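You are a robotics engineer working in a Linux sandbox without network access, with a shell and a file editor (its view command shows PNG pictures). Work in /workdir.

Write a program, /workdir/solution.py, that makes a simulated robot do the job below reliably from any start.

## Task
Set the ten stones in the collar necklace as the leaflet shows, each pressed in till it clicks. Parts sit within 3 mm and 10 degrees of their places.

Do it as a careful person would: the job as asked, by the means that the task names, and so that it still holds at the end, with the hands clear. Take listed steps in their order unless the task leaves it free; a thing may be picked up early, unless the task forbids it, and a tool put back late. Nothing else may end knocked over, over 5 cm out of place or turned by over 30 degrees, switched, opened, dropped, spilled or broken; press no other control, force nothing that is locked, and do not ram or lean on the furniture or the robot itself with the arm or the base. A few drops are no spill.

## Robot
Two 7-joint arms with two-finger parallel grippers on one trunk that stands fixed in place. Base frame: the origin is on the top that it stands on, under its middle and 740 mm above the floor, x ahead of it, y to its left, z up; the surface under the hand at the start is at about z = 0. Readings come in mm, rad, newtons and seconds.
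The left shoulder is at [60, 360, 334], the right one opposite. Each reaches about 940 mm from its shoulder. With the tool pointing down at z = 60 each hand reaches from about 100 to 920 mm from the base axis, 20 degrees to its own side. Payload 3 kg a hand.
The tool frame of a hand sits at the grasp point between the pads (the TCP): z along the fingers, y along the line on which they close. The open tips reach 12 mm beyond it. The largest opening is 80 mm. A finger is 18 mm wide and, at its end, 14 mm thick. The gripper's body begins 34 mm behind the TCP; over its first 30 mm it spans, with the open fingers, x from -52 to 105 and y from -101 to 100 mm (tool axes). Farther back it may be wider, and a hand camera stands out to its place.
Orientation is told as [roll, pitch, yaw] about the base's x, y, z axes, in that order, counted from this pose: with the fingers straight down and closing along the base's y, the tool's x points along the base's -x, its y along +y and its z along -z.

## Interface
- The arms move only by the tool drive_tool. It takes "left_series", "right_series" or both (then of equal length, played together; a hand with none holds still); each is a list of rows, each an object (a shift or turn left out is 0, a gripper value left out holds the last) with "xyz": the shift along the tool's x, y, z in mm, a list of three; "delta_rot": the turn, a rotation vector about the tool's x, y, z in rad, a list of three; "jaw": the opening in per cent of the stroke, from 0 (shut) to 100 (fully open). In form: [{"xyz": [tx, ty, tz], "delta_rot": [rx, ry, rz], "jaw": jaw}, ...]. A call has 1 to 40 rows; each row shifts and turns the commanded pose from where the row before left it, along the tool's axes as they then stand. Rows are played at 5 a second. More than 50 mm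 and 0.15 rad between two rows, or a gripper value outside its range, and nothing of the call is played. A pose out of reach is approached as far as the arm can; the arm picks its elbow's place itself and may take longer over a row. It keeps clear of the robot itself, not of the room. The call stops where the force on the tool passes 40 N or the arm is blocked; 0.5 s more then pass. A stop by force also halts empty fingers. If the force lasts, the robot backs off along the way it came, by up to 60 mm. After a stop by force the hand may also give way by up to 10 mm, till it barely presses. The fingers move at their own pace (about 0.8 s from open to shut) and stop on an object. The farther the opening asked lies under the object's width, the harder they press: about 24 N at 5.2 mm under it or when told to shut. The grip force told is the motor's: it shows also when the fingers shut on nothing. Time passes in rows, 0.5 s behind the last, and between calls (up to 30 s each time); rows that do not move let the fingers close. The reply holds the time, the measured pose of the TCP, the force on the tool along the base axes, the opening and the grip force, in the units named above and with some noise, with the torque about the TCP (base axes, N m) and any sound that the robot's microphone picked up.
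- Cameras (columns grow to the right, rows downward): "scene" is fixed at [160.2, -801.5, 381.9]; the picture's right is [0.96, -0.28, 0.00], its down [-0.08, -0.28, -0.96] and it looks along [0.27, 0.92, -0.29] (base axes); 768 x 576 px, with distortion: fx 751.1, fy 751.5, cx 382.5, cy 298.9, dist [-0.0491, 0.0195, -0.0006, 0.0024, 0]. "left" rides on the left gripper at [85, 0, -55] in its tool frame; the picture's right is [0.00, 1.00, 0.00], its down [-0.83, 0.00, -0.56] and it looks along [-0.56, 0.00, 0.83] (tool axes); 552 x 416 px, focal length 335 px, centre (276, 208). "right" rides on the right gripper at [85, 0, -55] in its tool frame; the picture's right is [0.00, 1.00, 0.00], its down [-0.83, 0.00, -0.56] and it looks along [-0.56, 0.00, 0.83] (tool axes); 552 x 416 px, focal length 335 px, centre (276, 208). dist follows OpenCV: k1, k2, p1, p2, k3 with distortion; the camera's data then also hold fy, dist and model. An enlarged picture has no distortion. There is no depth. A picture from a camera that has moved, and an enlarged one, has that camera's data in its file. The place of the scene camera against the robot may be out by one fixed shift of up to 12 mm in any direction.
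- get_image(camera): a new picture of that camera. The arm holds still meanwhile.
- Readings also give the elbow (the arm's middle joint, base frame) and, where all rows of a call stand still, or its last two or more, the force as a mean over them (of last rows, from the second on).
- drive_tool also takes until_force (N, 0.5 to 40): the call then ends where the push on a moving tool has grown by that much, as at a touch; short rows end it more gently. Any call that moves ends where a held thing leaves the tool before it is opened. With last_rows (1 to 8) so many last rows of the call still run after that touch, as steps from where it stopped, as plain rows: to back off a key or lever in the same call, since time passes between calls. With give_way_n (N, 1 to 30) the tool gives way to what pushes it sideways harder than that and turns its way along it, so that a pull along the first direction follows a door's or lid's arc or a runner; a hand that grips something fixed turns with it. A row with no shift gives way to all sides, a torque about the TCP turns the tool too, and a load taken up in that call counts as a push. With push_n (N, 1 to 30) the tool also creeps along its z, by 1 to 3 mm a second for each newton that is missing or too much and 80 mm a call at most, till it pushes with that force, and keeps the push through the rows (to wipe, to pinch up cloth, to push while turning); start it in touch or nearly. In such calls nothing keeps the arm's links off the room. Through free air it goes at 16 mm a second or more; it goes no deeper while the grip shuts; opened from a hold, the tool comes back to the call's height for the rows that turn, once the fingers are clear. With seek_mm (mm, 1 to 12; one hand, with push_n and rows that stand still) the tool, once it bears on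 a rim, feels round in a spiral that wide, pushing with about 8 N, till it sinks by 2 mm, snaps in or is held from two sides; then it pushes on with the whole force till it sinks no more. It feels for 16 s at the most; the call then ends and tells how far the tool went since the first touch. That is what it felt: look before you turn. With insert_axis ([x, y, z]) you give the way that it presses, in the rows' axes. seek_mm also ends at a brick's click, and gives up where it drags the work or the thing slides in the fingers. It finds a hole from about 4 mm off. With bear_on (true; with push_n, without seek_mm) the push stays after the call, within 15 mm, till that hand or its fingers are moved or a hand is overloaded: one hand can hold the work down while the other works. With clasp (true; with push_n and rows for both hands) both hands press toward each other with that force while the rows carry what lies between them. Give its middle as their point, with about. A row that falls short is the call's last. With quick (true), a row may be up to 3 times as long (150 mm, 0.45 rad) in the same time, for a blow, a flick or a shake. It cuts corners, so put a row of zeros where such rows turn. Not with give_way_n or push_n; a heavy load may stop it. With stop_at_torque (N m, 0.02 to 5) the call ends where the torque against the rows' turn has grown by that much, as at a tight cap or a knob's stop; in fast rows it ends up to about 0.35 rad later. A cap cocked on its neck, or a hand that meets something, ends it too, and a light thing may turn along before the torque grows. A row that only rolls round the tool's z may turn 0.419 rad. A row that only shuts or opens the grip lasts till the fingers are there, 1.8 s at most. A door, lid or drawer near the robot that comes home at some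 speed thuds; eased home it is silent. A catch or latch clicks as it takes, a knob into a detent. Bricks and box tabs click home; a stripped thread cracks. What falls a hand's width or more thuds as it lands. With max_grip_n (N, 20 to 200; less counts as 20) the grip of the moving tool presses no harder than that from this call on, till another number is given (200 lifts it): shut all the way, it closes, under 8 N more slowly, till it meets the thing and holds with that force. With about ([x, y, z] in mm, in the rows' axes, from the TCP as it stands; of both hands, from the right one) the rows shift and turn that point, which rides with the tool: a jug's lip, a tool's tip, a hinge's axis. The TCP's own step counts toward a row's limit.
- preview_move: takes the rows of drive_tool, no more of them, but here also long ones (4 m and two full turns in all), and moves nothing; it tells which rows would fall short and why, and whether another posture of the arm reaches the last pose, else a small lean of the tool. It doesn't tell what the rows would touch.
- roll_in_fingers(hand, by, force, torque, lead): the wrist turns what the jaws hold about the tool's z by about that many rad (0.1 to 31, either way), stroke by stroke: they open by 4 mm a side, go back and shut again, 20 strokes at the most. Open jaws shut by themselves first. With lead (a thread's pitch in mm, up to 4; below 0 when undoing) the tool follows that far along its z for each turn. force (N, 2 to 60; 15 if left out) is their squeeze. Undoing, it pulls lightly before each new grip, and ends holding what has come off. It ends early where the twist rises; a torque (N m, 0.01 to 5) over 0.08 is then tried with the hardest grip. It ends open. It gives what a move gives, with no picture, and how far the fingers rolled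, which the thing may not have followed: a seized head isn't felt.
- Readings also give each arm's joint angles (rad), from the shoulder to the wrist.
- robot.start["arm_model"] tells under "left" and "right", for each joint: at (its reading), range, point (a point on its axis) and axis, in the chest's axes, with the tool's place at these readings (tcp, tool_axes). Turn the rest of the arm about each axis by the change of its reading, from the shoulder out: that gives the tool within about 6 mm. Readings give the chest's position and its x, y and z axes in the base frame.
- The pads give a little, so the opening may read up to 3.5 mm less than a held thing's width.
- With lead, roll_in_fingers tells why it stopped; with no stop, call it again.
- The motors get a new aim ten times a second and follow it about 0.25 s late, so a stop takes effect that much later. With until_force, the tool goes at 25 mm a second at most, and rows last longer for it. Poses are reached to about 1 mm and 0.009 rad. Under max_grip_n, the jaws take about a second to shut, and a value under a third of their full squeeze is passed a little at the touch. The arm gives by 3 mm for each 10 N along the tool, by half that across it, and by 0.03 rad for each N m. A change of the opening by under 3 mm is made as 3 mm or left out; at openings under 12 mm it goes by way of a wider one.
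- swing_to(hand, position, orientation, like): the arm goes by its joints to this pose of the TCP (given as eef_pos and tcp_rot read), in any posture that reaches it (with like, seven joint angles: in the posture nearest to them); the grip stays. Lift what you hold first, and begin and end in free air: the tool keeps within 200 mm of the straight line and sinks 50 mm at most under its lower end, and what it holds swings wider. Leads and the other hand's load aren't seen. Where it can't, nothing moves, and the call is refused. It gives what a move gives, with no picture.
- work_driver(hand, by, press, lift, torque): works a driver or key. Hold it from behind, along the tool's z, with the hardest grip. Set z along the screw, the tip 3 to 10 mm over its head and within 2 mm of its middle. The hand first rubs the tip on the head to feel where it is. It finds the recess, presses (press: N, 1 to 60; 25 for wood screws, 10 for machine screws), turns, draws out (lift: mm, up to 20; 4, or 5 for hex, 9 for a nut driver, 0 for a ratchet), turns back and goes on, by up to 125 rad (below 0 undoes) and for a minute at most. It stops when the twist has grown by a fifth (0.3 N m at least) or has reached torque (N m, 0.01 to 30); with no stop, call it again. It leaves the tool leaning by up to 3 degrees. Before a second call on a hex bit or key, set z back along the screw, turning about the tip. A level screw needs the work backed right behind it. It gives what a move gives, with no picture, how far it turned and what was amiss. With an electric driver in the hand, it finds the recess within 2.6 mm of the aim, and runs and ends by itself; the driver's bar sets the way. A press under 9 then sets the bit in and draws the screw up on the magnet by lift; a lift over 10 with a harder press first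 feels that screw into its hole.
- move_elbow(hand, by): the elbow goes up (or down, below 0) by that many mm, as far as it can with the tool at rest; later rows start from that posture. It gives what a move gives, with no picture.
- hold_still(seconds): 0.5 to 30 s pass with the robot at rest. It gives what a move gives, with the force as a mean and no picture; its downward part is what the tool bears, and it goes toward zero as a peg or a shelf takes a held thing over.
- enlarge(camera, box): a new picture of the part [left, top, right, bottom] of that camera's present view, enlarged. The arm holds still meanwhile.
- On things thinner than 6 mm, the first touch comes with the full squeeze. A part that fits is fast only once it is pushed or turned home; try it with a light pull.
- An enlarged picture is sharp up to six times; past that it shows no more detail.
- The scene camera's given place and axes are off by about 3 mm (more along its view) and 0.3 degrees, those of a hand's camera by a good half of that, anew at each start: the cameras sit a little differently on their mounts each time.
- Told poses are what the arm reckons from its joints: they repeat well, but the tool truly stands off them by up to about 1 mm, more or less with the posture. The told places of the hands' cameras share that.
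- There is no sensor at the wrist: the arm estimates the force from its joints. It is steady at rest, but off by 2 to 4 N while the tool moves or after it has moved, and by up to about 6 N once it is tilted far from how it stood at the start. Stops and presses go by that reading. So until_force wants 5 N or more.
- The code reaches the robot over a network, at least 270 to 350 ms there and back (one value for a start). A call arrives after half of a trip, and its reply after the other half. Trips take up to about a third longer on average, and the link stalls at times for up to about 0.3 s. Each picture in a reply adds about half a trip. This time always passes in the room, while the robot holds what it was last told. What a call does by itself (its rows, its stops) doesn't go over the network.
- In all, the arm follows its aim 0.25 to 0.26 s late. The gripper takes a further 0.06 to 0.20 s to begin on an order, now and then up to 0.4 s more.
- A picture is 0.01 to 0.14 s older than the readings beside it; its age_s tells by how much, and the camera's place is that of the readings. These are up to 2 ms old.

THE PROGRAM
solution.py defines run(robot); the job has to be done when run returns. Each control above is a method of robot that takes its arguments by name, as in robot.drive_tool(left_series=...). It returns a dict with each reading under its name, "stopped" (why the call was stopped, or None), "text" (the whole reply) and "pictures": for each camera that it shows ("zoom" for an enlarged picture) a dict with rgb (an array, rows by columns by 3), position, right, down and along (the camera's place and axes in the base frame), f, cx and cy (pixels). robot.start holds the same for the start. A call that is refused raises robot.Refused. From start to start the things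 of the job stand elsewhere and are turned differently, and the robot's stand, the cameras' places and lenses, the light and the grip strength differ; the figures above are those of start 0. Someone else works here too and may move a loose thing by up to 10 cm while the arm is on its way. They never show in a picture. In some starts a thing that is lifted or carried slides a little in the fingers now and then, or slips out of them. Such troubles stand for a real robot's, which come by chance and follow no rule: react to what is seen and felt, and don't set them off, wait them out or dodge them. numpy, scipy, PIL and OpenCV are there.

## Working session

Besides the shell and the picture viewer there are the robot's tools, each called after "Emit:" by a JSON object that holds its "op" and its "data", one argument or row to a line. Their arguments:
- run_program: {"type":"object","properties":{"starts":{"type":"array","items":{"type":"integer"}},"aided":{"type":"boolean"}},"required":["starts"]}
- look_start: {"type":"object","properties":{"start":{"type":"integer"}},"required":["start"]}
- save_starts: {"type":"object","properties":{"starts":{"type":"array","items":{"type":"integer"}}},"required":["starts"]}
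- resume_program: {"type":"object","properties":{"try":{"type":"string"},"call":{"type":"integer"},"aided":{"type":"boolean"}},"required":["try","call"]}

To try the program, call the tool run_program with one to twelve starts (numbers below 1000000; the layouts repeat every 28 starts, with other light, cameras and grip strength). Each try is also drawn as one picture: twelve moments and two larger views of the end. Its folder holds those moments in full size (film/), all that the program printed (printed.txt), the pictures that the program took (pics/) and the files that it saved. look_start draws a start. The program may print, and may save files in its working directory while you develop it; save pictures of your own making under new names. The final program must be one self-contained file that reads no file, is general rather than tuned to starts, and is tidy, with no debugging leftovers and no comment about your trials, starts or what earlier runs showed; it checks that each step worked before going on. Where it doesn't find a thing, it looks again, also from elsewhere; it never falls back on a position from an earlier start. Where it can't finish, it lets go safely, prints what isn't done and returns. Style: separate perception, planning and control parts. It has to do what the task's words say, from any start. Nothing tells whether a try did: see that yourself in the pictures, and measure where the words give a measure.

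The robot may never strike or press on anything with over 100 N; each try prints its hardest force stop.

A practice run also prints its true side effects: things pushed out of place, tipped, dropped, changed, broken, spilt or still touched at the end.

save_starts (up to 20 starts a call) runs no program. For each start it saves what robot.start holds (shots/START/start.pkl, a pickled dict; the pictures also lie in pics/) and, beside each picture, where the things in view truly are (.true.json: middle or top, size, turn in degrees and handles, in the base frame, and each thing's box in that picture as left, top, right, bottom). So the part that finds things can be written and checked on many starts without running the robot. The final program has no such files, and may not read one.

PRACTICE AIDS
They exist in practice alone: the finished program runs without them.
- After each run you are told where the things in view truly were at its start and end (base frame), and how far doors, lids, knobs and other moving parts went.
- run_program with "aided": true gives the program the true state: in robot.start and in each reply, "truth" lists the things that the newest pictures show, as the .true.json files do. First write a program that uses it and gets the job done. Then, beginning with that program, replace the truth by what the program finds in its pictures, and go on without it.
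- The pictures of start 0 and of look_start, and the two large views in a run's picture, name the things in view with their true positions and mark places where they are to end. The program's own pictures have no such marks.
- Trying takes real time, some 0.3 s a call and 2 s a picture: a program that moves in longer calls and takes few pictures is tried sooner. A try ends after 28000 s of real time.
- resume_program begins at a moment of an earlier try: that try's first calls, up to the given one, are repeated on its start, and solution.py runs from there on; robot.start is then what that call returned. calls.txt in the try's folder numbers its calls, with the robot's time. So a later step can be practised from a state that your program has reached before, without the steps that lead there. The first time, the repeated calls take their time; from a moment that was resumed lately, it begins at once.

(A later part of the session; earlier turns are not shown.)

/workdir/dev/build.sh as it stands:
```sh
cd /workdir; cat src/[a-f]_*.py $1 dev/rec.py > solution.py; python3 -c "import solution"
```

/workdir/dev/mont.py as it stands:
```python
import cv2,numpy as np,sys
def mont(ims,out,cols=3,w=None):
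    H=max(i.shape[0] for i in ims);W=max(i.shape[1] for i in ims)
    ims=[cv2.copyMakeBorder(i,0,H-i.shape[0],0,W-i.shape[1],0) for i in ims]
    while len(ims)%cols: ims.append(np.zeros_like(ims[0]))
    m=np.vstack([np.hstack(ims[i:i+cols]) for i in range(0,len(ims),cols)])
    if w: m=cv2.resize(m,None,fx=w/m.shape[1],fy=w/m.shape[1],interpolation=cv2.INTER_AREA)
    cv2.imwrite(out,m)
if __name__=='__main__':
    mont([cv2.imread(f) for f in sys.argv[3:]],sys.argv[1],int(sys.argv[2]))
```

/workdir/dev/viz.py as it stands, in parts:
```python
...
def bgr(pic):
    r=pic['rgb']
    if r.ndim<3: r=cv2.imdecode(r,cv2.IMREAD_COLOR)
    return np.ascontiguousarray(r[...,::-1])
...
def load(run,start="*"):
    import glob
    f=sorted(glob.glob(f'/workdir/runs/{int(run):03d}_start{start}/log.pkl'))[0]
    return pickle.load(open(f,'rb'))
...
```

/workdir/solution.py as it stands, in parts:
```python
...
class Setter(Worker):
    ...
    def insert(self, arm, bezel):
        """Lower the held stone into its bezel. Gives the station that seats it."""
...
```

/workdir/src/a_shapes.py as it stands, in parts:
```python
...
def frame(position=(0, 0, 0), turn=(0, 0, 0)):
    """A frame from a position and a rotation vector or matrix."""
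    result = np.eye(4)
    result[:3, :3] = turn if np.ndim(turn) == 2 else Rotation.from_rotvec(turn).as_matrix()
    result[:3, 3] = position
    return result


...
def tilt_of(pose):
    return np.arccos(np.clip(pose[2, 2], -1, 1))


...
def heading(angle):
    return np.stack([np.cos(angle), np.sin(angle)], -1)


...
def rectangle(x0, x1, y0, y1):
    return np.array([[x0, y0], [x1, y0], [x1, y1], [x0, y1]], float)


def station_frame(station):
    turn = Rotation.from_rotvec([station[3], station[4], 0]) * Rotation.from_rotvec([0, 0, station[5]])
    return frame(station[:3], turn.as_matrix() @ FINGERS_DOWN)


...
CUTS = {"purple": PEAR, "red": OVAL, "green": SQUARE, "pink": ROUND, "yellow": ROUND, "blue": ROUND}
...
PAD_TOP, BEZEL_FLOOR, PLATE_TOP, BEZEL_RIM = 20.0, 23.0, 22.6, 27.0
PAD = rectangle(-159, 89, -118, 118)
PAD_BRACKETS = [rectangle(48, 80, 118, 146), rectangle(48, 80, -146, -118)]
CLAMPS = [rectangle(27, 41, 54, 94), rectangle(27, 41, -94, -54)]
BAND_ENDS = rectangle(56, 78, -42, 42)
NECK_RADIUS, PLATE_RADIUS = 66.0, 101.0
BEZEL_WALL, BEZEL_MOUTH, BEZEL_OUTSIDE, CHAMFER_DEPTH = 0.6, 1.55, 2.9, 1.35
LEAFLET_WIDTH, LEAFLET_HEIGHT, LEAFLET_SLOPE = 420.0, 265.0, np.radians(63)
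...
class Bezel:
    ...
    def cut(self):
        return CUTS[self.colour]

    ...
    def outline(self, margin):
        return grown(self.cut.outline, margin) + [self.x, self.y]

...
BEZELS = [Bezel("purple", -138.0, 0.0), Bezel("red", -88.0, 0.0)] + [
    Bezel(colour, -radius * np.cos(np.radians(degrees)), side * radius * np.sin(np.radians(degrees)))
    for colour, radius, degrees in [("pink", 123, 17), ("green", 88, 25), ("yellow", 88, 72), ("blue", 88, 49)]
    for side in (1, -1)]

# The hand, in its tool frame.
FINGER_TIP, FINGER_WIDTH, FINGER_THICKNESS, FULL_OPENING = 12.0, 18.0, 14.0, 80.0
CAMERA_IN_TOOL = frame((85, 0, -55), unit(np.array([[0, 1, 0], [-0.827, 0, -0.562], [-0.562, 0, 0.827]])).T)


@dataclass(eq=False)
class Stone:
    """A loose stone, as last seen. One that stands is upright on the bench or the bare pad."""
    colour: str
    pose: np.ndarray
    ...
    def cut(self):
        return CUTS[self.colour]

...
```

```bash
cd /workdir && cat src/f_task.py
```

```text
# ======================================================================================
# Control: both arms at the bench
# ======================================================================================

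# Places (x, sideways) and forward leans from which a hand looks over its half of the bench.
LOOKOUTS = [(330, 170, 0.2), (300, 170, 0.75), (440, 330, 0.3), (400, 60, 0.45), (330, 330, 0.7)]
# Points of the collar that a hand looks at to set its camera right, and its yaws there.
CALIBRATION_VIEWS = [(-70, 0, 0.6), (-75, 45, -0.2), (-75, -45, -0.2), (-70, 0, -1.3)]
# The sides from which a hand looks at a place, each with the yaws that will do.
VIEWING_YAWS = [(0, 0.5, -0.5), (1.9, 1.3, 0.8), (-1.9, -1.3, -0.8), (3.1, 2.6, -2.6)]


def lookout_station(hand, x, sideways, lean):
    return np.array([x, SIDES[hand] * sideways, HIGH_LEVEL, 0, lean, 0], float)


def parking(hand):
    return np.array([500, SIDES[hand] * 360, 420, 0, 0, 0], float)


class Worker:
    """Moves the arms about the bench, one at a time, and finds what is on it."""

    def __init__(self, robot):
        self.arms = {hand: Arm(robot, hand) for hand in SIDES}
        self.bench = None

    def route(self, arm, end, opening=None):
        """A way for the arm to a station that clears the bench and the robot; or None."""
        if arm.kinematics.posture(end) is None:
            return None
        return next((path for path in self.bench.clear_routes(arm.station, end) if arm.can_follow(path, opening)), None)

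    def travel(self, arm, end, **options):
        path = self.route(arm, end)
        if path is None:
            raise Trouble(f"the {arm.hand} hand has no clear way")
        arm.follow(path[1:], **options)

    def rise(self, arm):
        """Lift the empty hand to where it can travel, or to where its elbow can swing back if it has to."""
        level = SWING_LEVEL if arm.is_crooked else TRAVEL_LEVEL
        if arm.station[2] < level:
            arm.follow([at_level(arm.station, level)])
        if arm.station[2] >= SWING_LEVEL:
            arm.straighten()

    def park(self, arm):
        if not np.allclose(arm.station, parking(arm.hand)):
            self.rise(arm)
            self.travel(arm, parking(arm.hand))

    def make_ready(self, arm):
        """Park the other arm, and lift this one."""
        for other in self.arms.values():
            if other is not arm:
                self.park(other)
        self.rise(arm)

    def go_if_free(self, arm, station):
        """Bring the empty hand to a station. Gives whether there was a way."""
        if station is None or self.bench.body_gap(station) < 8 or arm.kinematics.posture(station) is None:
            return False
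        self.make_ready(arm)
        path = self.route(arm, station)
        if path is not None:
            arm.follow(path[1:], opening=FULL_OPENING)
        return path is not None

    def go_and_view(self, place, reaches, yaws):
        """Bring a hand's camera to look at a place. Gives the arm, or None if none can."""
        arms = sorted(self.arms.values(), key=lambda arm: abs(distance(place, SHOULDERS[arm.hand]) - 450))
        for arm, reach, yaw in product(arms, reaches, yaws):
            if self.go_if_free(arm, wound(arm.hand, station_frame(viewing_station(place, yaw, reach)))):
                return arm
        return None

    def get_bearings(self):
        """Find the collar and the leaflet, and set each hand's camera right on the collar."""
        for arm in self.arms.values():
            top = at_level(arm.station, max(arm.station[2], HIGH_LEVEL))
            arm.follow([top, parking(arm.hand)], opening=FULL_OPENING)
        views = []
        for lookout in LOOKOUTS:
            for arm in self.arms.values():
                arm.straighten()
                arm.follow([lookout_station(arm.hand, *lookout)])
                views.append(arm.picture())
                arm.follow([parking(arm.hand)])
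            collar, leaflet = find_collar(views[-2:]), find_leaflet(views)
            if collar is None or leaflet is None:
                continue
            note("collar", collar[:2, 3], np.degrees(yaw_of(collar)), "leaflet", leaflet[:2, 3], np.degrees(yaw_of(leaflet)))
            self.bench = Bench(collar, leaflet)
            if all(self.calibrate(arm) for arm in self.arms.values()):
                return
            self.leave()
        raise Trouble("the collar or its leaflet is not to be made out")

    def calibrate(self, arm):
        """Find the collar as this hand sees it, and how its camera sits. Gives whether that worked."""
        arm.collar, arm.mount = None, np.eye(4)
        parts = transform(self.bench.collar, at_height([[-108, 0], [-55, 62], [-55, -62]], PLATE_TOP))
        wide_views, close_views = [], []
        for x, y, yaw in CALIBRATION_VIEWS:
            target = transform(self.bench.collar, [x, y * SIDES[arm.hand], PLATE_TOP])
            if self.go_if_free(arm, viewing_station(target, yaw * SIDES[arm.hand], 190)):
                wide_views.append(arm.picture())
                close_views += [arm.close_up(part, 110) for part in parts]
        fit = fit_collar_and_mount(wide_views, close_views, self.bench.collar) if len(wide_views) > 1 else None
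        if fit is not None:
            arm.collar, arm.mount = fit
            self.bench.collar = arm.collar
            note("calibrated", arm.hand, len(wide_views), arm.collar[:2, 3].round(2), np.degrees(yaw_of(arm.collar)).round(2), arm.mount[:3, 3].round(2), (turn_between(np.eye(4), arm.mount) * 1000).round(1))
        return fit is not None

    def look_around(self, arm):
        """Note the standing stones that the hand's camera sees and that are not known yet.

        Gives the colours and places of other new things that may be stones.
        """
        bench, view, unclear = self.bench, arm.picture(), []
        for colour in CUTS:
            for places in sightings(view, colour, bench.level_at):
                if not all(bench.is_news(colour, place) for place in places):
                    continue
                gems = [place + [0, 0, STONE_GIRDLE] for place in places]
                level = [place for place in places if place[2] != PLATE_TOP]
                stone = measure_standing(arm.close_up(gems[0], 60), colour, level) if level else None
                if stone is None:
                    unclear += [(colour, gem) for gem in gems]
                else:
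                    bench.record(stone)
        return unclear

    def inspect(self, colour, place):
        """Look at a place from several sides, and note the stone that lies there, however it does."""
        views = []
        for yaws in VIEWING_YAWS:
            arm = self.go_and_view(place, (170, 260), yaws) if len(views) < 3 else None
            if arm is not None:
                views.append(arm.close_up(place, 70))
        pose = measure_fallen(views, colour, place)
        if pose is None:
            return
        level = self.bench.level_at(transform(pose, CUTS[colour].middle))
        if tilt_of(pose) < 0.12 and abs(pose[2, 3] - level) < 2 and level != PLATE_TOP:
            self.bench.record(Stone(colour, flat_frame(*pose[:2, 3], level, yaw_of(pose))))
        else:
            self.bench.record(Stone(colour, pose, stands=False))

    def outlooks(self, first_at=None):
        """Bring a hand to one outlook after another: round a given place, then over the whole bench."""
        for yaws in VIEWING_YAWS if first_at is not None else ():
            arm = self.go_and_view(np.r_[first_at[:2], PAD_TOP], (280, 340), yaws)
            if arm is not None:
                yield arm
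        for lookout, arm in product(LOOKOUTS, reversed(self.arms.values())):
            if self.go_if_free(arm, lookout_station(arm.hand, *lookout)):
                yield arm

    def survey(self):
        """Look over the bench till all the stones are found."""
        for arm in self.outlooks():
            self.look_around(arm)
            if not any(self.bench.lacks(colour) for colour in CUTS):
                return

    def search(self, colour, last_seen):
        """Look for a stone that is lost, and closely at all that may be it."""
        inspected = []
        for arm in self.outlooks(last_seen):
            for seen, place in self.look_around(arm):
                if seen == colour and self.bench.lacks(colour) and all(distance(place, old) > 8 for old in inspected):
                    inspected.append(place)
                    self.inspect(colour, place)
            if not self.bench.lacks(colour):
                return

    def leave(self):
        for arm in self.arms.values():
            self.park(arm)


# ======================================================================================
# Control: the job
# ======================================================================================

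APPROACH_HEIGHT, HOVER_HEIGHT = 26.0, 13.0
# How far below its seat a stone is commanded, in turn, till it clicks: about 14 to 33 N.
PRESS_DEPTHS = (5.5, 8.0, 10.5, 12.5)
SHUT_GAP = 11.0
ROUNDS, ATTEMPTS, GRIPS_TO_PREVIEW = 2, 10, 40


class Setter(Worker):
    """Takes the stones and sets them."""

    def __init__(self, robot):
        super().__init__(robot)
        self.last_seen = None
        self.tried = []

    # ---- taking a stone and putting it down

    def is_untried(self, grip):
        return not any(grip.hand == old.hand and grip.style == old.style and distance(grip.station, old.station) < 4
                       and abs(grip.station[5] - old.station[5]) < 0.3 for old in self.tried)

    def choose_grip(self, bezel):
        """A stone for the bezel, a grip on it, and the way to just above that."""
        seat = transform(self.bench.collar, bezel.seat[:3, 3])
        for stone in sorted(self.bench.stones(bezel.colour), key=lambda stone: distance(stone.middle, seat)):
            grips = (grip for grip in plan_grips(self.bench, stone, bezel) if self.is_untried(grip)
                     and self.arms[grip.hand].kinematics.posture(grip.station) is not None)
            for grip in islice(grips, GRIPS_TO_PREVIEW):
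                self.make_ready(self.arms[grip.hand])
                path = self.route(self.arms[grip.hand], grip.station, grip.opening)
                if path is not None:
                    note("grip", grip.hand, grip.station.round(2), round(grip.width, 1), grip.opening, round(grip.cost, 2), len(path), "" if grip.style.high else grip.style)
                    return stone, grip, path[1:-1] + [raised(grip.station, APPROACH_HEIGHT)]
        raise Trouble("there is no such stone that a hand can get at")

    def confirm(self, arm, stone):
        """Measure a stone again from close by, and look for others that have come near it."""
        view = arm.close_up(stone.middle, 60)
        if stone.stands:
            seen = measure_standing(view, stone.colour, [np.r_[stone.middle[:2], stone.pose[2, 3]]])
            if seen is not None:
                turn = wrapped(seen.bearing - stone.bearing, 2 * np.pi / stone.cut.symmetry)
                seen.pose = flat_frame(*seen.pose[:3, 3], stone.bearing + turn)
        else:
            pose = still_lies(view, stone)
            seen = None if pose is None else replace(stone, pose=pose)
        self.bench.loose.remove(stone)
        if seen is not None:
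            self.bench.record(seen)
        self.look_around(arm)
        if seen not in self.bench.loose:
            raise Trouble("the stone is no longer where it was")
        return seen

    def pick(self, bezel):
        """Take a stone for the bezel. Gives the arm that holds it, and its grip."""
        stone, planned, path = self.choose_grip(bezel)
        arm, self.last_seen = self.arms[planned.hand], stone.middle
        self.tried.append(planned)
        arm.follow(path, opening=planned.opening)
        stone = self.confirm(arm, stone)
        grip = make_grip(self.bench, stone, planned.hand, planned.turn, planned.style)
        if grip is None or distance(grip.station, arm.station) > 8 or abs(grip.station[5] - arm.station[5]) > 0.3:
            raise Trouble("the stone needs another grip")
        path = [raised(grip.station, APPROACH_HEIGHT), grip.station]
        if not arm.can_follow([arm.station] + path, grip.opening):
            raise Trouble("the stone needs another grip")
        arm.follow(path[:1], opening=grip.opening)
        arm.follow(path[1:], step=5, until_force=12)
        arm.set_jaws(0)
        self.bench.loose.remove(stone)
        arm.held = Stone(stone.colour, frame((0, -grip.style.side, 0)) @ inverse(arm.pose) @ stone.pose)
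        note("gap", arm.gap, "width", round(grip.width, 1), "force", arm.reading[f"{arm.hand}_finger_force"])
        self.measure_hold(arm, resting=True)
        return arm, grip

    def measure_hold(self, arm, resting=False):
        """See how the stone sits in the fingers. Gives whether that showed."""
        if arm.gap < SHUT_GAP:
            raise Trouble("the stone is not in the fingers")
        stone = arm.held
        view = arm.close_up(transform(arm.pose, stone.middle), 44)
        seen = measure_held(view, stone.colour, arm.pose @ stone.pose, resting)
        if seen is not None:
            stone.pose = inverse(arm.pose) @ seen
        return seen is not None

    def let_go(self, arm):
        """Take the load off, open the fingers a little and lift them clear."""
        arm.push_to(max(arm.pose[2, 3], arm.station[2]), step=4)
        arm.set_jaws(arm.gap + 6.5)
        arm.held = None
        arm.follow([raised(arm.station, 25)], step=10)

    def put_down(self, arm):
        """Stand the held stone on the pad inside the neck, or lay it there as upright as can be."""
        stone = arm.held
        for station in islice(plan_releases(self.bench, arm.hand, stone, arm.gap + 1.5, arm.station[5]), 20):
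            path = self.route(arm, station)
            if path is None:
                continue
            arm.follow(path[1:-1] + [raised(station, 10)], step=25)
            arm.push_to(station[2] - 0.5)
            pose = station_frame(station) @ stone.pose
            self.last_seen = transform(pose, stone.cut.middle)
            note("put down", station.round(2), "tilt", round(tilt_of(pose), 2))
            if tilt_of(pose) < 0.15:
                self.bench.record(Stone(stone.colour, flat_frame(*pose[:2, 3], PAD_TOP, yaw_of(pose))))
            self.let_go(arm)
            return
        raise Trouble("the stone cannot be put down")

    def empty_hands(self):
        """Put down what a hand still holds; note where it was if the stone has slipped out."""
        for arm in self.arms.values():
            if arm.held is None:
                continue
            arm.play([STILL] * 5)
            if arm.gap < SHUT_GAP:
                self.last_seen, arm.held = arm.station[:3], None
                arm.set_jaws(25)
            else:
                self.put_down(arm)

    # ---- setting a stone

    def settings(self, arm, bezel, collar):
        """The stations that put the held stone into its seat, best first."""
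        settings = plan_settings(self.bench, arm.hand, bezel.seats(collar), arm.held.pose, arm.gap + 1.5)
        stations = [station for _, station in settings if arm.kinematics.posture(station) is not None]
        if not stations or inverse(arm.held.pose)[2, 3] > GRIP_HEIGHT + 3:
            raise Trouble("the stone cannot be set as it sits in the fingers")
        return stations

    def aim(self, arm, bezel):
        """Hold the stone over its bezel and look at both. Gives the station that seats it."""
        self.travel(arm, raised(self.settings(arm, bezel, arm.collar)[0], HOVER_HEIGHT), step=25)
        if not self.measure_hold(arm):
            raise Trouble("the stone has shifted in the fingers")
        seat = transform(arm.collar, bezel.seat[:3, 3])
        collar = refit_collar(arm.close_up(seat, 100), arm.collar, self.bench.empty, seat)
        station = min(self.settings(arm, bezel, collar), key=lambda station: abs(station[5] - arm.station[5]))
        if abs(station[5] - arm.station[5]) > 0.3:
            raise Trouble("the stone has shifted in the fingers")
        return station

    def insert(self, arm, bezel):
        """Lower the held stone into its bezel. Gives the station that seats it."""
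        for offset in (0.0, 0.0, 1.2, -1.2):
            station = self.aim(arm, bezel)
            station[:2] += offset * heading(station[5])
            arm.follow([raised(station, HOVER_HEIGHT - 3)])
            arm.settle(raised(station, 5.5))
            short = arm.push_to(station[2] - 0.5) - 0.5
            note("entry", station.round(2), "short", round(short, 2), arm.lag[:2].round(2), arm.reading[f"{arm.hand}_ft_force"])
            if arm.gap < SHUT_GAP:
                raise Trouble("the stone is not in the fingers")
            if short < 2.6:
                return station
            arm.follow([raised(station, HOVER_HEIGHT)], step=5)
        raise Trouble("the stone does not go into its bezel")

    def press(self, arm, seated_z):
        """Press harder and harder till the stone clicks. Gives whether it did."""
        for depth in PRESS_DEPTHS:
            if not arm.heard_click:
                short = arm.push_to(seated_z - depth) - depth
                note("press", depth, round(short, 2), arm.lag[:2].round(2), arm.reading[f"{arm.hand}_ft_force"], arm.sounds)
        return arm.heard_click

    def place(self, arm, bezel):
        """Set the held stone, and check that it clicked and sits right."""
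        yaw = self.settings(arm, bezel, arm.collar)[0][5]
        self.travel(arm, np.r_[self.bench.spots[0, :2], TRAVEL_LEVEL, 0, 0, yaw], step=25)
        if not self.measure_hold(arm):
            raise Trouble("the stone has shifted in the fingers")
        arm.sounds = ""
        station = self.insert(arm, bezel)
        self.last_seen = station[:3]
        clicked = self.press(arm, station[2])
        self.let_go(arm)
        if not clicked:
            self.press_on_top(bezel)
        elif not (self.shows_seated(arm, bezel) or self.looks_seated(bezel)):
            raise Trouble("the stone clicked but is not in its bezel")

    def press_on_top(self, bezel):
        """Press a stone that stands in its bezel home with the shut fingertips."""
        if not self.looks_seated(bezel):
            raise Trouble("the stone does not stand in its bezel")
        for hand, yaw in pressing_ways(self.bench, bezel):
            arm = self.arms[hand]
            station = pressing_station(arm.collar, bezel, yaw)
            if self.go_if_free(arm, raised(station, 30)):
                arm.set_jaws(0)
                arm.settle(raised(station, 6), step=6)
                arm.sounds = ""
                clicked = self.press(arm, station[2])
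                arm.follow([raised(station, 25)], step=4)
                arm.set_jaws(30)
                if not self.shows_seated(arm, bezel):
                    raise Trouble("the stone has come out of its bezel")
                if not clicked:
                    print(f"{bezel}: pressed hard and sitting level, but no click was heard")
                return
        raise Trouble("no hand can press the stone")

    # ---- checking

    def shows_seated(self, arm, bezel):
        middle = transform(arm.collar @ bezel.seat, bezel.cut.middle)
        return is_seated(arm.close_up(middle, 50), bezel, arm.collar)

    def looks_seated(self, bezel):
        """Whether a close look from one side or another shows the right stone in a bezel."""
        middle = transform(self.bench.collar @ bezel.seat, bezel.cut.middle)
        arms = (self.go_and_view(middle, (170, 260), yaws) for yaws in VIEWING_YAWS[:3])
        return any(self.shows_seated(arm, bezel) for arm in arms if arm is not None)

    def review(self):
        """Look at the whole collar, and count a bezel as empty again if its stone is not in it."""
        middle = transform(self.bench.collar, [-75, 0, BEZEL_RIM])
        arm = self.go_and_view(middle, (230, 280), VIEWING_YAWS[0])
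        doubtful = [bezel for bezel in self.bench.filled if arm is None or not self.shows_seated(arm, bezel)]
        for bezel in doubtful:
            if not self.looks_seated(bezel):
                self.bench.filled.remove(bezel)

    # ---- the whole job

    def try_to_set(self, bezel):
        """One go at a bezel. Gives whether its stone is set, and not just fetched to the neck."""
        self.empty_hands()
        if self.bench.lacks(bezel.colour):
            self.search(bezel.colour, self.last_seen)
        fallen_in = self.bench.stone_in(bezel)
        if fallen_in is not None:
            self.bench.loose.remove(fallen_in)
            self.press_on_top(bezel)
            return True
        arm, grip = self.pick(bezel)
        if grip.style.high:
            self.place(arm, bezel)
        return grip.style.high

    def set_stone(self, bezel):
        """Set one stone. After a step that fails, put it down or find it, and start over."""
        self.tried = []
        for _ in range(ATTEMPTS):
            try:
                if self.try_to_set(bezel):
                    self.bench.filled.append(bezel)
                    self.last_seen = None
                    return
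            except Trouble as trouble:
                print(f"{bezel}: {trouble}")

    def set_all(self):
        self.get_bearings()
        self.survey()
        for _ in range(ROUNDS):
            for bezel in self.bench.empty:
                note("-----", bezel)
                self.set_stone(bezel)
            self.empty_hands()
            self.review()
            if not self.bench.empty:
                return

    def withdraw(self, arm):
        """Put down what a hand holds, right where it is if need be, and take the hand away."""
        try:
            self.empty_hands()
            self.park(arm)
        except Trouble:
            if arm.held is not None:
                arm.lower_to_touch()
                self.let_go(arm)
            arm.follow([raised(arm.station, 60)], step=10)


def run(robot):
    setter = Setter(robot)
    try:
        setter.set_all()
    except Trouble as trouble:
        print(f"The job is broken off: {trouble}")
    for arm in setter.arms.values() if setter.bench is not None else ():
        try:
            setter.withdraw(arm)
        except Trouble as trouble:
            print(f"The {arm.hand} hand is not withdrawn: {trouble}")
    missing = BEZELS if setter.bench is None else setter.bench.empty
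    print("Not set: " + ", ".join(map(str, missing)) if missing else "All ten stones are set.")
```

```bash
cd /workdir && sh dev/build.sh && cp -r src dev/src_v2 && ls dev runs && cat dev/o8.py && cat dev/viz.py && cat dev/o4.py
```

```text
dev:
P.json
a.png
b.png
brief.sh
build.sh
cal_collar.py
cal_stone.py
col.py
drop.py
geo.py
lib0.py
lib1.py
m2.py
mont.py
o1.py
o10.py
o2.py
o2b.py
o3.py
o4.py
o5.py
o6.py
o7.py
o8.py
o9.py
rec.py
sheet.py
sheet0.png
sheet12.png
sheet18.png
sheet24.png
sheet6.png
src_v1
src_v2
t1.py
t10.py
t2.py
t3.py
t4.py
t5.py
t6.py
t7.py
t8.py
t9.py
viz.py
x1.py
x2.py
x3.py
x4.py

runs:
002_start1
004_start9
005_start9
006_start9
007_start9
008_start9
009_start9
010_start9
011_start3
011_start9
012_start3
012_start9
013_start14
013_start18
013_start24
013_start4
013_start5
013_start9
014_start18
015_start18
015_start24
016_start1
016_start14
016_start15
016_start18
016_start5
016_start9
017_start0
017_start10
017_start11
017_start12
017_start2
017_start6
017_start7
017_start8
018_start13
018_start16
019_start7
from viz import *
from solution import *
import time
D=load(18,13)
C=[c for c in D['calls'] if c['fn']=='measure_fallen' and c['out'] is not None]
st=pickle.load(open('/workdir/shots/13/start.pkl','rb'))
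K={h:S.Kinematics(st,h) for h in S.SIDES}
for c in C:
    col=c['args'][0]
    if col not in('pink','green'): continue
    b=Bench(flat_frame(396.3,-39.5,0,0),flat_frame(576,42,0,0));b.filled=BEZELS[:3]
    stone=Stone(col,c['out'],False);b.record(stone)
    print(col,transform(inverse(b.collar),stone.middle),stone.bearing)
    for turn in GRIP_TURNS:
        t=contacts(stone,turn)
        if t is None: continue
        centre,width,skew=t
        pose=station_frame(pitched(np.zeros(3),stone.bearing+turn,0));pose[:3,3]=centre-transform(pose,[0,0,6])
        s=frame_station(pose,0)
        tips=transform(pose,finger_points(round(width)+6,round(width)))
        print('  ',s.round(2),round(width,1),round(skew,1),'floor',round(b.floor_gap(tips),1),'fix',round(b.fixture_gap(tips),1),'body',round(b.body_gap(s),1),[make_grip(b,stone,h,turn,Style()) is not None for h in SIDES])
import sys,pickle,cv2,numpy as np
sys.path.insert(0,'/workdir');sys.path.insert(0,'/workdir/dev')
import solution as S
from mont import mont
np.set_printoptions(suppress=True,linewidth=200,precision=3)
def bgr(pic):
    r=pic['rgb']
    if r.ndim<3: r=cv2.imdecode(r,cv2.IMREAD_COLOR)
    return np.ascontiguousarray(r[...,::-1])
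def decode(pic):
    p=dict(pic)
    if p['rgb'].ndim<3: p['rgb']=cv2.imdecode(p['rgb'],cv2.IMREAD_COLOR)
    return p
def dots(im,px,col=(0,255,0),k=1,r=1):
    for u,v in px:
        if abs(u)<1e4 and abs(v)<1e4: cv2.circle(im,(int((u*k-.5)*16),int((v*k-.5)*16)),int(r*16),col,-1,cv2.LINE_AA,4)
    return im
def up(im,k): return cv2.resize(im,None,fx=k,fy=k,interpolation=cv2.INTER_CUBIC)
def load(run,start="*"):
    import glob
    f=sorted(glob.glob(f'/workdir/runs/{int(run):03d}_start{start}/log.pkl'))[0]
    return pickle.load(open(f,'rb'))
def label(im,t,col=(255,255,255)):
    cv2.putText(im,t,(4,16),0,0.55,(0,0,0),3);cv2.putText(im,t,(4,16),0,0.55,col,1);return im
def view_of(D,c):
    v=S.View(decode(D['log'][c['pic']]['pic']),np.eye(4),c['gap'],c.get('collar'));v.pose=c['pose'];return v
def overlay(v,pic,cut,pose,k=2,win=.3):
    im=up(bgr(pic),k);T=S.inverse(v.pose)@pose
    pts,d=S.StoneEdges(cut,0)(S.inverse(T)[:3,3],win)
    dots(im,v.pixels(S.transform(T,pts)),k=k,r=1.5);m=S.match_edges(v,T,pts,d,win);dots(im,m[1],(0,0,255),k=k,r=1.5);return im
from viz import *
import time
from itertools import islice
S.note=lambda *a: None
st=pickle.load(open('/workdir/shots/18/start.pkl','rb'))
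K={h:S.Kinematics(st,h) for h in S.SIDES}
for col,x,y,yaw in [('blue',181,342,0.6),('blue',179,297,0.2),('green',181,342,0.3),('purple',181,342,0.3),('red',181,342,1.0),('red',175,335,2.0),('blue',172,345,0.1)]:
    b=S.Bench(S.flat_frame(345,60,0,0),S.flat_frame(494,12,0,np.radians(5)))
    s=S.Stone(col,S.flat_frame(x,y,0,yaw));b.record(s)
    t=time.time()
    gs=list(islice((g for g in S.plan_grips(b,s,[z for z in S.BEZELS if z.colour==col][0]) if K[g.hand].posture(g.station) is not None),12))
    print(col,x,y,round(np.hypot(x-60,y-360)),len(gs),round(time.time()-t,1))
    for g in gs[:4]: print('   ',g.hand,g.station.round(2),g.style,g.opening,round(g.cost,1),round(S.robot_gap(g.station),1),round(b.body_gap(g.station),1))
```

```bash
cd /workdir && for d in runs/018*; do echo == $d; grep -E 'DROP|TRUTH|fallen|stone:|put down|Not set|All ten' $d/printed.txt | cut -c1-200 | uniq | head -70; done
```

```text
== runs/018_start13
[ 91   134] DROP plate [351.  30.] 0.7 2
middle purple stone: dropped on purpose
[117   196] fallen purple 2 [266.   29.2  27.1] tilt 180.0 [0.18 0.22 0.77 0.19 0.3  0.17 0.22 0.16 0.17 0.26 0.19 0.25 0.18 0.17 0.18 0.21]
[117   196] TRUTH near purple [275.  21.  32.] [('pear', [264.0, 29.0, 28.0], -72.0, 180)]
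[132   233] put down [378.46 -45.94  45.52   0.55  -0.55  -2.36] tilt 2.18
[157   282] fallen purple 2 [392.5 -32.4  27.3] tilt 180.0 [0.86 0.24 0.23 0.17 0.2  0.26 0.15 0.15 0.11 0.14 0.22 0.24 0.21 0.18 0.25 0.12]
[157   282] TRUTH near purple [399. -43.  32.] [('pear', [391.0, -33.0, 28.0], -92.0, 180)]
[168   308] put down [381.02 -35.67  44.13  -0.55  -0.55   2.36] tilt 2.01
[189   355] fallen purple 3 [394.2 -45.   27.2] tilt 180.0 [0.85 0.19 0.15 0.15 0.16 0.21 0.21 0.14 0.15 0.14 0.16 0.19 0.24 0.22 0.17 0.18]
[189   355] TRUTH near purple [396. -36.  32.] [('pear', [393.0, -45.0, 28.0], -101.0, 180)]
[200   381] put down [381.01 -35.87  45.15  -0.55  -0.55   2.36] tilt 1.97
[221   427] fallen purple 3 [394.8 -45.9  27.1] tilt 180.0 [0.88 0.21 0.17 0.18 0.18 0.18 0.18 0.16 0.21 0.19 0.15 0.17 0.16 0.22 0.25 0.17]
[221   427] TRUTH near purple [397. -37.  32.] [('pear', [393.0, -46.0, 28.0], -101.0, 180)]
[233   455] put down [379.69 -35.92  42.15  -0.55  -0.55   2.36] tilt 1.99
[246   480] fallen purple 3 [391.7 -47.3  27.3] tilt 180.0 [0.18 0.27 0.14 0.89 0.22 0.18 0.17 0.15 0.16 0.2  0.18 0.2  0.23 0.27 0.23 0.2 ]
[246   480] TRUTH near purple [383. -45.  32.] [('pear', [390.0, -47.0, 28.0], -180.0, 180)]
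[257   504] put down [380.63 -36.37  43.13  -0.55  -0.55   2.36] tilt 2.0
[279   547] fallen purple 3 [393.8 -43.7  27.3] tilt 180.0 [0.85 0.22 0.23 0.2  0.31 0.17 0.22 0.15 0.18 0.23 0.17 0.17 0.13 0.18 0.15 0.19]
[279   547] TRUTH near purple [399. -54.  32.] [('pear', [392.0, -44.0, 28.0], -87.0, 180)]
[290   571] put down [426.9  -40.32  36.36   0.     0.78   0.  ] tilt 2.0
[312   612] fallen purple 3 [400.7 -39.1  27.3] tilt 180.0 [0.88 0.16 0.14 0.23 0.12 0.2  0.16 0.14 0.17 0.19 0.18 0.21 0.18 0.29 0.15 0.14]
[312   612] TRUTH near purple [395. -29.  32.] [('pear', [399.0, -39.0, 28.0], -104.0, 180)]
[324   640] put down [377.85 -35.65  43.74  -0.55  -0.55   2.36] tilt 1.84
[337   664] fallen purple 3 [387.7 -37.2  27.8] tilt 90.0 [0.78 0.78 0.18 0.25 0.26 0.78 0.4  0.29 0.29 0.28 0.16 0.78 0.19 0.4  0.25 0.78]
[337   664] TRUTH near purple [387. -42.  32.] [('pear', [386.0, -37.0, 27.0], -130.0, 90)]
[350   697] put down [424.61 -39.11  36.36   0.     0.78   0.  ] tilt 0.35
[395   782] DROP plate [319. -18.] 0 1
middle red stone: dropped on purpose
[422   837] fallen red 3 [336.5 -15.5  31.8] tilt 22.0 [0.87 0.87 0.87 0.87 0.87 0.87 0.87 0.87 0.87 0.87 0.87 0.87 0.87 0.87 0.87 0.87]
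[422   837] TRUTH near red [338. -16.  32.] [('oval', [335.0, -16.0, 31.0], 105.0, 22)]
[439   875] put down [380.18 -38.91  35.99  -0.15  -0.35  -0.39] tilt 0.03
[481   949] DROP clamp [419.  21.] 0 4
left pink stone: dropped on purpose
[499   983] fallen pink 3 [433.1 -23.7  28.6] tilt 90.0 [0.77 0.77 0.77 0.77 0.42 0.77 0.77 0.39 0.77 0.22 0.24 0.78 0.77 0.78 0.39 0.73]
[499   983] TRUTH near pink [432. -21.  32.] [('roun', [432.0, -24.0, 29.0], -25.0, 90)]
right pink stone: there is no such stone that a hand can get at
[531  1095] DROP plate [ 383. -109.] 0 9
left green stone: dropped on purpose
[542  1116] fallen green 3 [ 399.6 -114.1   30.8] tilt 21.0 [0.6 0.6 0.6 0.6 0.6 0.6 0.6 0.6 0.6 0.6 0.6 0.6 0.6 0.6 0.6 0.6]
[542  1116] TRUTH near green [ 400. -115.   32.] [('squa', [398.0, -114.0, 30.0], 174.0, 21)]
right green stone: there is no such stone that a hand can get at
[578  1240] DROP plate [ 349. -126.] 0.7 1
left yellow stone: dropped on purpose
[606  1299] fallen yellow 3 [ 339.8 -202.6    8.6] tilt 137.0 [0.59 0.55 0.59 0.59 0.58 0.58 0.59 0.59 0.17 0.16 0.15 0.32 0.32 0.17 0.14 0.13]
[606  1299] TRUTH near yellow [ 335. -203.   12.] [('roun', [339.0, -203.0, 9.0], 110.0, 136)]
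[619  1327] put down [387.74 -38.63  36.5    0.     0.65   0.  ] tilt 1.5
[638  1357] fallen yellow 3 [381.8 -39.2  28.4] tilt 90.0 [0.81 0.81 0.81 0.81 0.81 0.81 0.82 0.82 0.26 0.26 0.45 0.29 0.81 0.81 0.31 0.81]
[638  1357] TRUTH near yellow [379. -39.  32.] [('roun', [381.0, -39.0, 28.0], 90.0, 90)]
[648  1382] put down [382.31  -1.72  36.36  -0.72  -0.3    1.96] tilt 0.59
[692  1459] DROP bench [ 243. -209.] 0.78 8
right yellow stone: dropped on purpose
[710  1498] fallen yellow 3 [ 211.3 -208.3    7.1] tilt 24.0 [0.26 0.25 0.25 0.25 0.27 0.26 0.25 0.26 0.24 0.27 0.24 0.25 0.27 0.27 0.26 0.3 ]
[710  1498] TRUTH near yellow [ 210. -209.   12.] [('roun', [211.0, -210.0, 9.0], 63.0, 90)]
right yellow stone: there is no such stone that a hand can get at
[796  1662] fallen yellow 3 [ 212.2 -209.1    8.6] tilt 90.0 [0.74 0.75 0.74 0.74 0.28 0.33 0.32 0.74 0.75 0.25 0.26 0.26 0.74 0.27 0.2  0.24]
[796  1662] TRUTH near yellow [ 210. -209.   12.] [('roun', [211.0, -210.0, 9.0], 63.0, 90)]
right yellow stone: the left hand stopped in row 4 (left hand): the held thing left the tool; the commanded pose is now the measured one
[828  1722] fallen yellow 3 [ 219.5 -197.7    8.6] tilt 90.0 [0.72 0.71 0.71 0.71 0.34 0.32 0.71 0.72 0.72 0.3  0.71 0.3  0.3  0.29 0.21 0.29]
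[828  1722] TRUTH near yellow [ 217. -197.   12.] [('roun', [219.0, -199.0, 9.0], 63.0, 90)]
[841  1750] put down [380.97 -77.72  36.36   0.72  -0.3   -1.96] tilt 0.39
left blue stone: the left hand stopped in row 5 (left hand): the held thing left the tool; the commanded pose is now the measured one
[926  1895] DROP plate [304.  13.] 0.7 10
right blue stone: dropped on purpose
right pink stone: there is no such stone that a hand can get at
right green stone: there is no such stone that a hand can get at
Not set: right pink stone, right green stone
== runs/018_start16
[ 99   131] DROP plate [319.  64.] 0.7 7
middle purple stone: dropped on purpose
[123   174] fallen purple 3 [242.8 122.9  27.8] tilt 90.0 [0.83 0.33 0.39 0.83 0.24 0.3  0.22 0.83 0.22 0.4  0.22 0.83 0.4  0.33 0.83 0.83]
[123   174] TRUTH near purple [243. 122.  32.] [('pear', [244.0, 123.0, 27.0], -88.0, 90)]
[139   215] put down [378.8   22.24  36.36   0.72  -0.3   -1.96] tilt 0.32
middle red stone: the right hand stopped in row 17 (right hand): the held thing left the tool; the commanded pose is now the measured one
[228   364] DROP plate [294.  55.] 0 1
left pink stone: dropped on purpose
left pink stone: the left hand did not get to its place
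[285   492] fallen pink 2 [ 50.5 -16.7   8. ] tilt 90.0 [0.69 0.68 0.35 0.41 0.68 0.69 0.25 0.68 0.27 0.68 0.2  0.22 0.23 0.18 0.2  0.68]
[285   492] TRUTH near pink [ 52. -20.  12.] [('roun', [52.0, -16.0, 8.0], 158.0, 90)]
right pink stone: there is no such stone that a hand can get at
[324   564] DROP plate [356. 137.] 0 9
left green stone: dropped on purpose
left green stone: the stone is no longer where it was
[347   623] put down [384.53  60.17  36.44  -0.01  -0.02  -0.39] tilt 0.0
[386   685] DROP plate [378. -29.] 0 10
right green stone: dropped on purpose
[398   705] fallen green 3 [360.1 -31.1  35.1] tilt 0.0 [0.78 0.78 0.78 0.78 0.78 0.78 0.78 0.78 0.78 0.78 0.78 0.78 0.78 0.78 0.78 0.78]
[398   705] TRUTH near green [363. -32.  34.] [('squa', [362.0, -31.0, 35.0], -157.0, 0)]
[411   733] put down [380.79  59.67  33.61   0.    -0.01   0.39] tilt 0.02
right green stone: the left hand stopped in row 5 (left hand): the held thing left the tool; the commanded pose is now the measured one
[470   832] DROP edge [229. 158.] 0 9
left yellow stone: dropped on purpose
right yellow stone: there is no such stone that a hand can get at
[921  1690] DROP edge [236.  76.] 0 5
left blue stone: dropped on purpose
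[936  1714] fallen blue 1 [235.   81.3  28. ] tilt 1.0 [0.39 0.39 0.4  0.4  0.4  0.41 0.4  0.4  0.78 0.77 0.42 0.38 0.76 0.39 0.38 0.41]
[936  1714] TRUTH near blue [248.  83.  12.] [('roun', [237.0, 81.0, 28.0], -98.0, 0)]
[973  1783] DROP plate [297. 102.] 0.7 10
right blue stone: dropped on purpose
[989  1808] fallen blue 3 [276.7 146.7  28.5] tilt 91.0 [0.62 0.63 0.63 0.62 0.62 0.63 0.35 0.3  0.36 0.37 0.64 0.62 0.62 0.64 0.64 0.63]
[989  1808] TRUTH near blue [273. 145.  32.] [('roun', [279.0, 146.0, 29.0], -59.0, 90)]
[1003  1837] put down [358.06  62.26  36.36  -0.3    0.72   0.39] tilt 0.27
right pink stone: there is no such stone that a hand can get at
right yellow stone: there is no such stone that a hand can get at
Not set: right pink stone, right yellow stone
```

```bash
cd /workdir/dev && cat o9.py; echo ------; cat o10.py; echo ------; cat mont.py; grep -n -A12 'DROP edge \[229' ../runs/018_start16/printed.txt | cut -c1-170
```

```text
from viz import *
from solution import *
D=load(18,13)
C=[c for c in D['calls'] if c['fn']=='measure_fallen' and c['out'] is not None and c['args'][0] in('pink','green')]
ims=[]
for c in C[:2]:
    for i in c['pics']: ims.append(cv2.resize(bgr(D['log'][i]['pic']),(552,416)))
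W=[l for l in D['log'] if l['n']<32 and 'zoom' not in str(l['who']) and l['who'][-1]=='picture'][2:5]
ims+=[bgr(l['pic']) for l in W]
cv2.imwrite('/tmp/a.png',np.vstack([np.hstack(ims[k:k+3]) for k in range(0,len(ims),3)]))
------
from viz import *
from solution import *
D=load(18,13)
C=[c for c in D['calls'] if c['fn']=='measure_fallen' and c['out'] is not None and c['args'][0] in('pink','green')]
V=[]
for c in C[:2]:
    for i,p in zip(c['pics'],c['poses']):
        v=View(decode(D['log'][i]['pic']),np.eye(4),80,None);v.pose=p;V.append(v)
col=C[0]['collars'][0]
def ray(k,u,w):
    v=V[k];px=np.array([u-552*(k%3),w-416*(k//3)])*v.size/[552,416]
    e=v.pose[:3,3];return e,unit(v.on_level(px,0)-e)
def tri(obs):
    A=np.zeros((3,3));b=np.zeros(3)
    for o in obs:
        e,r=ray(*o);M=np.eye(3)-np.outer(r,r);A+=M;b+=M@e
    p=np.linalg.solve(A,b);res=[np.linalg.norm(np.cross(p-ray(*o)[0],ray(*o)[1])) for o in obs]
    return transform(inverse(col),p).round(1),np.round(res,1)
print('ball top',tri([(0,252,370),(1,602,101),(2,1520,331)]))
print('ball mid',tri([(0,252,353),(1,605,87),(2,1518,315)]))
print('hex',tri([(3,222,752),(4,665,518),(5,1536,700)]))
print('c1',tri([(3,160,707),(4,732,460),(5,1474,720)]))
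print('c2',tri([(3,160,769),(4,642,432),(5,1552,738)]))
print('c3',tri([(3,415,709),(4,656,677),(5,1565,508)]))
print('c4',tri([(3,415,771),(4,573,654),(5,1646,524)]))
print('wire start',tri([(3,314,484),(5,1278,530)]))
for z in (22,):
    for o in [(0,400,298),(0,500,232),(0,300,333),(1,625,220),(1,700,345),(2,1615,100),(2,1580,215),(4,720,596),(5,1490,563),(3,400,800)]:
        e,r=ray(*o);p=transform(inverse(col),e+r*(z-e[2])/r[2]);print(p.round(1),np.hypot(*p[:2]).round(1))
for o in [(3,220,488),(3,343,497),(5,1305,503),(5,1268,600),(5,1205,628),(4,942,570),(4,905,665),(4,1000,550)]:
    e,r=ray(*o);p=transform(inverse(col),e+r*(22.6-e[2])/r[2]);print('plate',p.round(1),np.hypot(*p[:2]).round(1))
------
import cv2,numpy as np,sys
def mont(ims,out,cols=3,w=None):
    H=max(i.shape[0] for i in ims);W=max(i.shape[1] for i in ims)
    ims=[cv2.copyMakeBorder(i,0,H-i.shape[0],0,W-i.shape[1],0) for i in ims]
    while len(ims)%cols: ims.append(np.zeros_like(ims[0]))
    m=np.vstack([np.hstack(ims[i:i+cols]) for i in range(0,len(ims),cols)])
    if w: m=cv2.resize(m,None,fx=w/m.shape[1],fy=w/m.shape[1],interpolation=cv2.INTER_AREA)
    cv2.imwrite(out,m)
if __name__=='__main__':
    mont([cv2.imread(f) for f in sys.argv[3:]],sys.argv[1],int(sys.argv[2]))
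247:[470   832] DROP edge [229. 158.] 0 9
248-left yellow stone: dropped on purpose
249-[476   841] swing [ 1.37  0.19  0.    2.2  -0.    0.75  1.37] [-0.03 -0.    0.03 -0.   -0.01  0.    0.01]
250-[481   852] swing [ 1.07  0.45  0.19  1.83 -0.11  0.89 -3.08] [-0.07 -0.    0.07 -0.   -0.03  0.    0.02]
251-[482   854] swing [ 1.24  0.43  0.    1.83 -0.    0.88 -3.14] [-0.06  0.    0.06 -0.   -0.03  0.    0.02]
252-[491   874] swing [ 0.43 -0.42 -0.37  2.23 -0.16  1.3   0.13] [-0.    0.02 -0.    0.01  0.01 -0.01 -0.  ]
253-[492   876] swing [ 0.22 -0.4  -0.18  2.24 -0.08  1.29  0.07] [ 0.04  0.01 -0.04  0.   -0.01 -0.01  0.01]
254-[493   877] swing [ 0.   -0.38  0.    2.24 -0.    1.28  0.  ] [ 0.03 -0.   -0.03  0.   -0.01 -0.    0.01]
255-[508   906] swing [ 0.45 -0.06  0.16  2.11  0.26  1.47  0.53] [-0.16 -0.    0.16 -0.    0.01  0.   -0.01]
256-[509   908] swing [ 0.61 -0.06  0.    2.11  0.25  1.47  0.54] [-0.09 -0.    0.09 -0.    0.01  0.   -0.  ]
257-[514   920] swing [ 0.16 -0.38 -0.14  2.24 -0.05  1.28  0.04] [ 0.02  0.   -0.01  0.   -0.01  0.    0.01]
258-[515   921] swing [ 0.   -0.38  0.    2.24 -0.    1.28  0.  ] [ 0.01 -0.   -0.01  0.   -0.    0.    0.  ]
259-[521   932] grip right [ 341.04 -134.24   18.8     0.      0.      0.83] 16.4 30 0.0 4 
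```

```bash
cd /workdir && python3 - <<'EOF'
import re
p='src/a_shapes.py';s=open(p).read()
s=s.replace('''def station_frame(station):''','''def ring_pieces(inner, outer, first, last):
    """Four-sided pieces that make up the part of a ring between two angles, in degrees."""
    out = heading(np.radians(np.linspace(first, last, int((last - first) / 14) + 2)))
    return [np.array([inner * a, outer * a, outer * b, inner * b]) for a, b in zip(out, out[1:])]


def both_sides(parts):
    """Polygons with their heights, and their mirror images in the x axis."""
    return parts + [(polygon[::-1] * [1, -1], top) for polygon, top in parts]


def station_frame(station):''')
s=s.replace('''PAD_BRACKETS = [rectangle(48, 80, 118, 146), rectangle(48, 80, -146, -118)]
CLAMPS = [rectangle(27, 41, 54, 94), rectangle(27, 41, -94, -54)]
BAND_ENDS = rectangle(56, 78, -42, 42)
NECK_RADIUS, PLATE_RADIUS = 66.0, 101.0
''','''NECK_RADIUS, PLATE_RADIUS = 66.0, 101.0
''')
s=s.replace('''    for side in (1, -1)]

''','''    for side in (1, -1)]

# The collar and what holds it, as outlines with their heights.
PLATE = both_sides([(piece, PLATE_TOP) for piece in ring_pieces(NECK_RADIUS, PLATE_RADIUS, 95, 180)]
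                   + [(np.array([[-86.0, 0], [-86, 52], [-127, 34], [-132, 0]]), PLATE_TOP)])
RIMS = [(bezel.outline(BEZEL_OUTSIDE), BEZEL_RIM) for bezel in BEZELS]
BAND = both_sides([(piece, 24.0) for piece in ring_pieces(68, 72.6, 13, 97)] + [(4 * _DOZEN + [68.1, 15.6], 28.0)])
CLAMPS = both_sides([(rectangle(23, 35, 54, 90), 26.5), (5.5 * _DOZEN + [29, 81.6], 30.0)])
PAD_BRACKETS = both_sides([(rectangle(48, 80, 118, 146), 9.0)])

''')
open(p,'w').write(s)
EOF
cat > dev/rest.py <<'EOF'
# plausible resting poses of dropped stones (quasi-static descent on a height map); collar frame
import sys,pickle,numpy as np
sys.path.insert(0,'/workdir')
import solution as S,cv2
from scipy.spatial.transform import Rotation as R
ST=0.4;X0,Y0=-260,-220;NX,NY=int(400/ST),int(440/ST)
def px(poly): return np.round((poly-[X0,Y0])[:,::-1]/ST*16).astype(np.int32)
def hmap(filled):
    H=np.zeros((NX,NY),np.float32)
    def put(poly,z): cv2.fillConvexPoly(H,px(poly),float(z),8,4)
    for poly,z in sorted([(S.PAD,20)]+S.PLATE+S.BAND+S.CLAMPS+S.PAD_BRACKETS+S.RIMS,key=lambda a:a[1]): put(poly,z)
    for b in S.BEZELS:
        put(b.outline(0.6),23)
        if b in filled:
            c=b.cut
            put(b.outline(0),23+11.67)
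            for t in np.linspace(0,1,6): put(c.girdle[:,:2]*(1-t)+c.table[:,:2]*t+[b.x,b.y],23+11.67+t*3.8)
    return H
def surf(cut):
    h=cut.body;P=[]
    for a,b,c in h.points[h.simplices]:
        n=int(max(np.linalg.norm(a-b),np.linalg.norm(a-c),np.linalg.norm(c-b))/1.5)+1
        P+=[a+(b-a)*i/n+(c-a)*j/n for i in range(n+1) for j in range(n+1-i)]
    P=np.array(P);P[P[:,2]<1.01,2]=0
    _,i=np.unique(np.round(P/0.9),axis=0,return_index=True);return P[i]-cut.middle
def settle(H,P,xy,rot,rng):
    def z(xy,rot):
        Q=P@rot.T;return (H[((Q[:,0]+xy[0]-X0)/ST+.5).astype(int),((Q[:,1]+xy[1]-Y0)/ST+.5).astype(int)]-Q[:,2]).max()
    best=z(xy,rot);bad=0
    while bad<120:
        s=rng.choice([.3,1]);d=rng.normal(size=2)*0.35*s;w=rng.normal(size=3)*0.05*s
        r2=R.from_rotvec(w).as_matrix()@rot;x2=xy+d
        e=z(x2,r2)
        if e<best-0.03*np.linalg.norm(d)-0.1*np.linalg.norm(w): best,xy,rot,bad=e,x2,r2,0
        else: bad+=1
    return S.frame([*xy,best],rot)
if __name__=='__main__':
    rng=np.random.default_rng(0);out=[];SP={c:surf(S.CUTS[c]) for c in S.CUTS};HM=[hmap(S.BEZELS[:k]) for k in range(10)]
    for i in range(400):
        k=i%10;b=S.BEZELS[k];u=rng.random()
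        if u<.55: a=rng.uniform(-1.7,1.7);r=rng.uniform(55,150 if abs(a)<.5 else 112);xy=np.array([-r*np.cos(a),r*np.sin(a)]);kind='plate'
        elif u<.75: a=rng.uniform(-1.5,1.5);r=rng.uniform(50,95);xy=np.array([r*np.cos(a),r*np.sin(a)]);kind='band'
        else:
            kind='edge';xy=np.array([rng.uniform(-159,89),rng.choice([-1,1])*(118+rng.uniform(2,12))]) if rng.random()<.7 else np.array([-159-rng.uniform(2,12),rng.uniform(-118,118)])
        rot=R.random(random_state=rng).as_matrix() if rng.random()<.5 else R.from_rotvec([*rng.normal(size=2)*.15,rng.uniform(-3,3)]).as_matrix()
        pose=settle(HM[k],SP[b.colour],xy,rot,rng)@S.frame(-b.cut.middle)
        out.append((k,kind,pose))
    pickle.dump(out,open('/workdir/dev/rest.pkl','wb'))
    print(np.histogram([np.degrees(S.tilt_of(o[2])) for o in out],[0,5,15,25,40,60,80,100,130,170,181]))
EOF
sh dev/build.sh; cd dev; time python3 rest.py
```

```text
(array([104,  43,  31,   7,   0,   4, 121,  30,  19,  41]), array([  0,   5,  15,  25,  40,  60,  80, 100, 130, 170, 181]))
real	0m5.893s
user	0m5.997s
sys	0m0.060s
```

```bash
cd /workdir/dev && cat > t20.py <<'EOF'
from viz import *
D=load(18,16)
L=D['log']
i0=[i for i,l in enumerate(L) if l['n']>=470][0]
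W=[l for l in L[i0:] if l['who'][-1]=='picture'][:6]
T=[l for l in L[i0:i0+40] if l['truth']]
for l in T[:3]:
    t=l['truth'];t=t['things'] if isinstance(t,dict) else t
    print([(x['name'][:6],x['centre'],x['tilt']) for x in t if 'stone' in x['name'] and x['tilt']>20])
mont([bgr(l['pic']) for l in W],'/tmp/a.png',3)
EOF
python3 t20.py
```

```text
[('round ', [218.0, 173.0, 8.0], 180), ('round ', [52.0, -16.0, 8.0], 90)]
[('round ', [218.0, 173.0, 8.0], 180), ('round ', [52.0, -16.0, 8.0], 90)]
[('round ', [218.0, 173.0, 8.0], 180), ('round ', [52.0, -16.0, 8.0], 90)]
```

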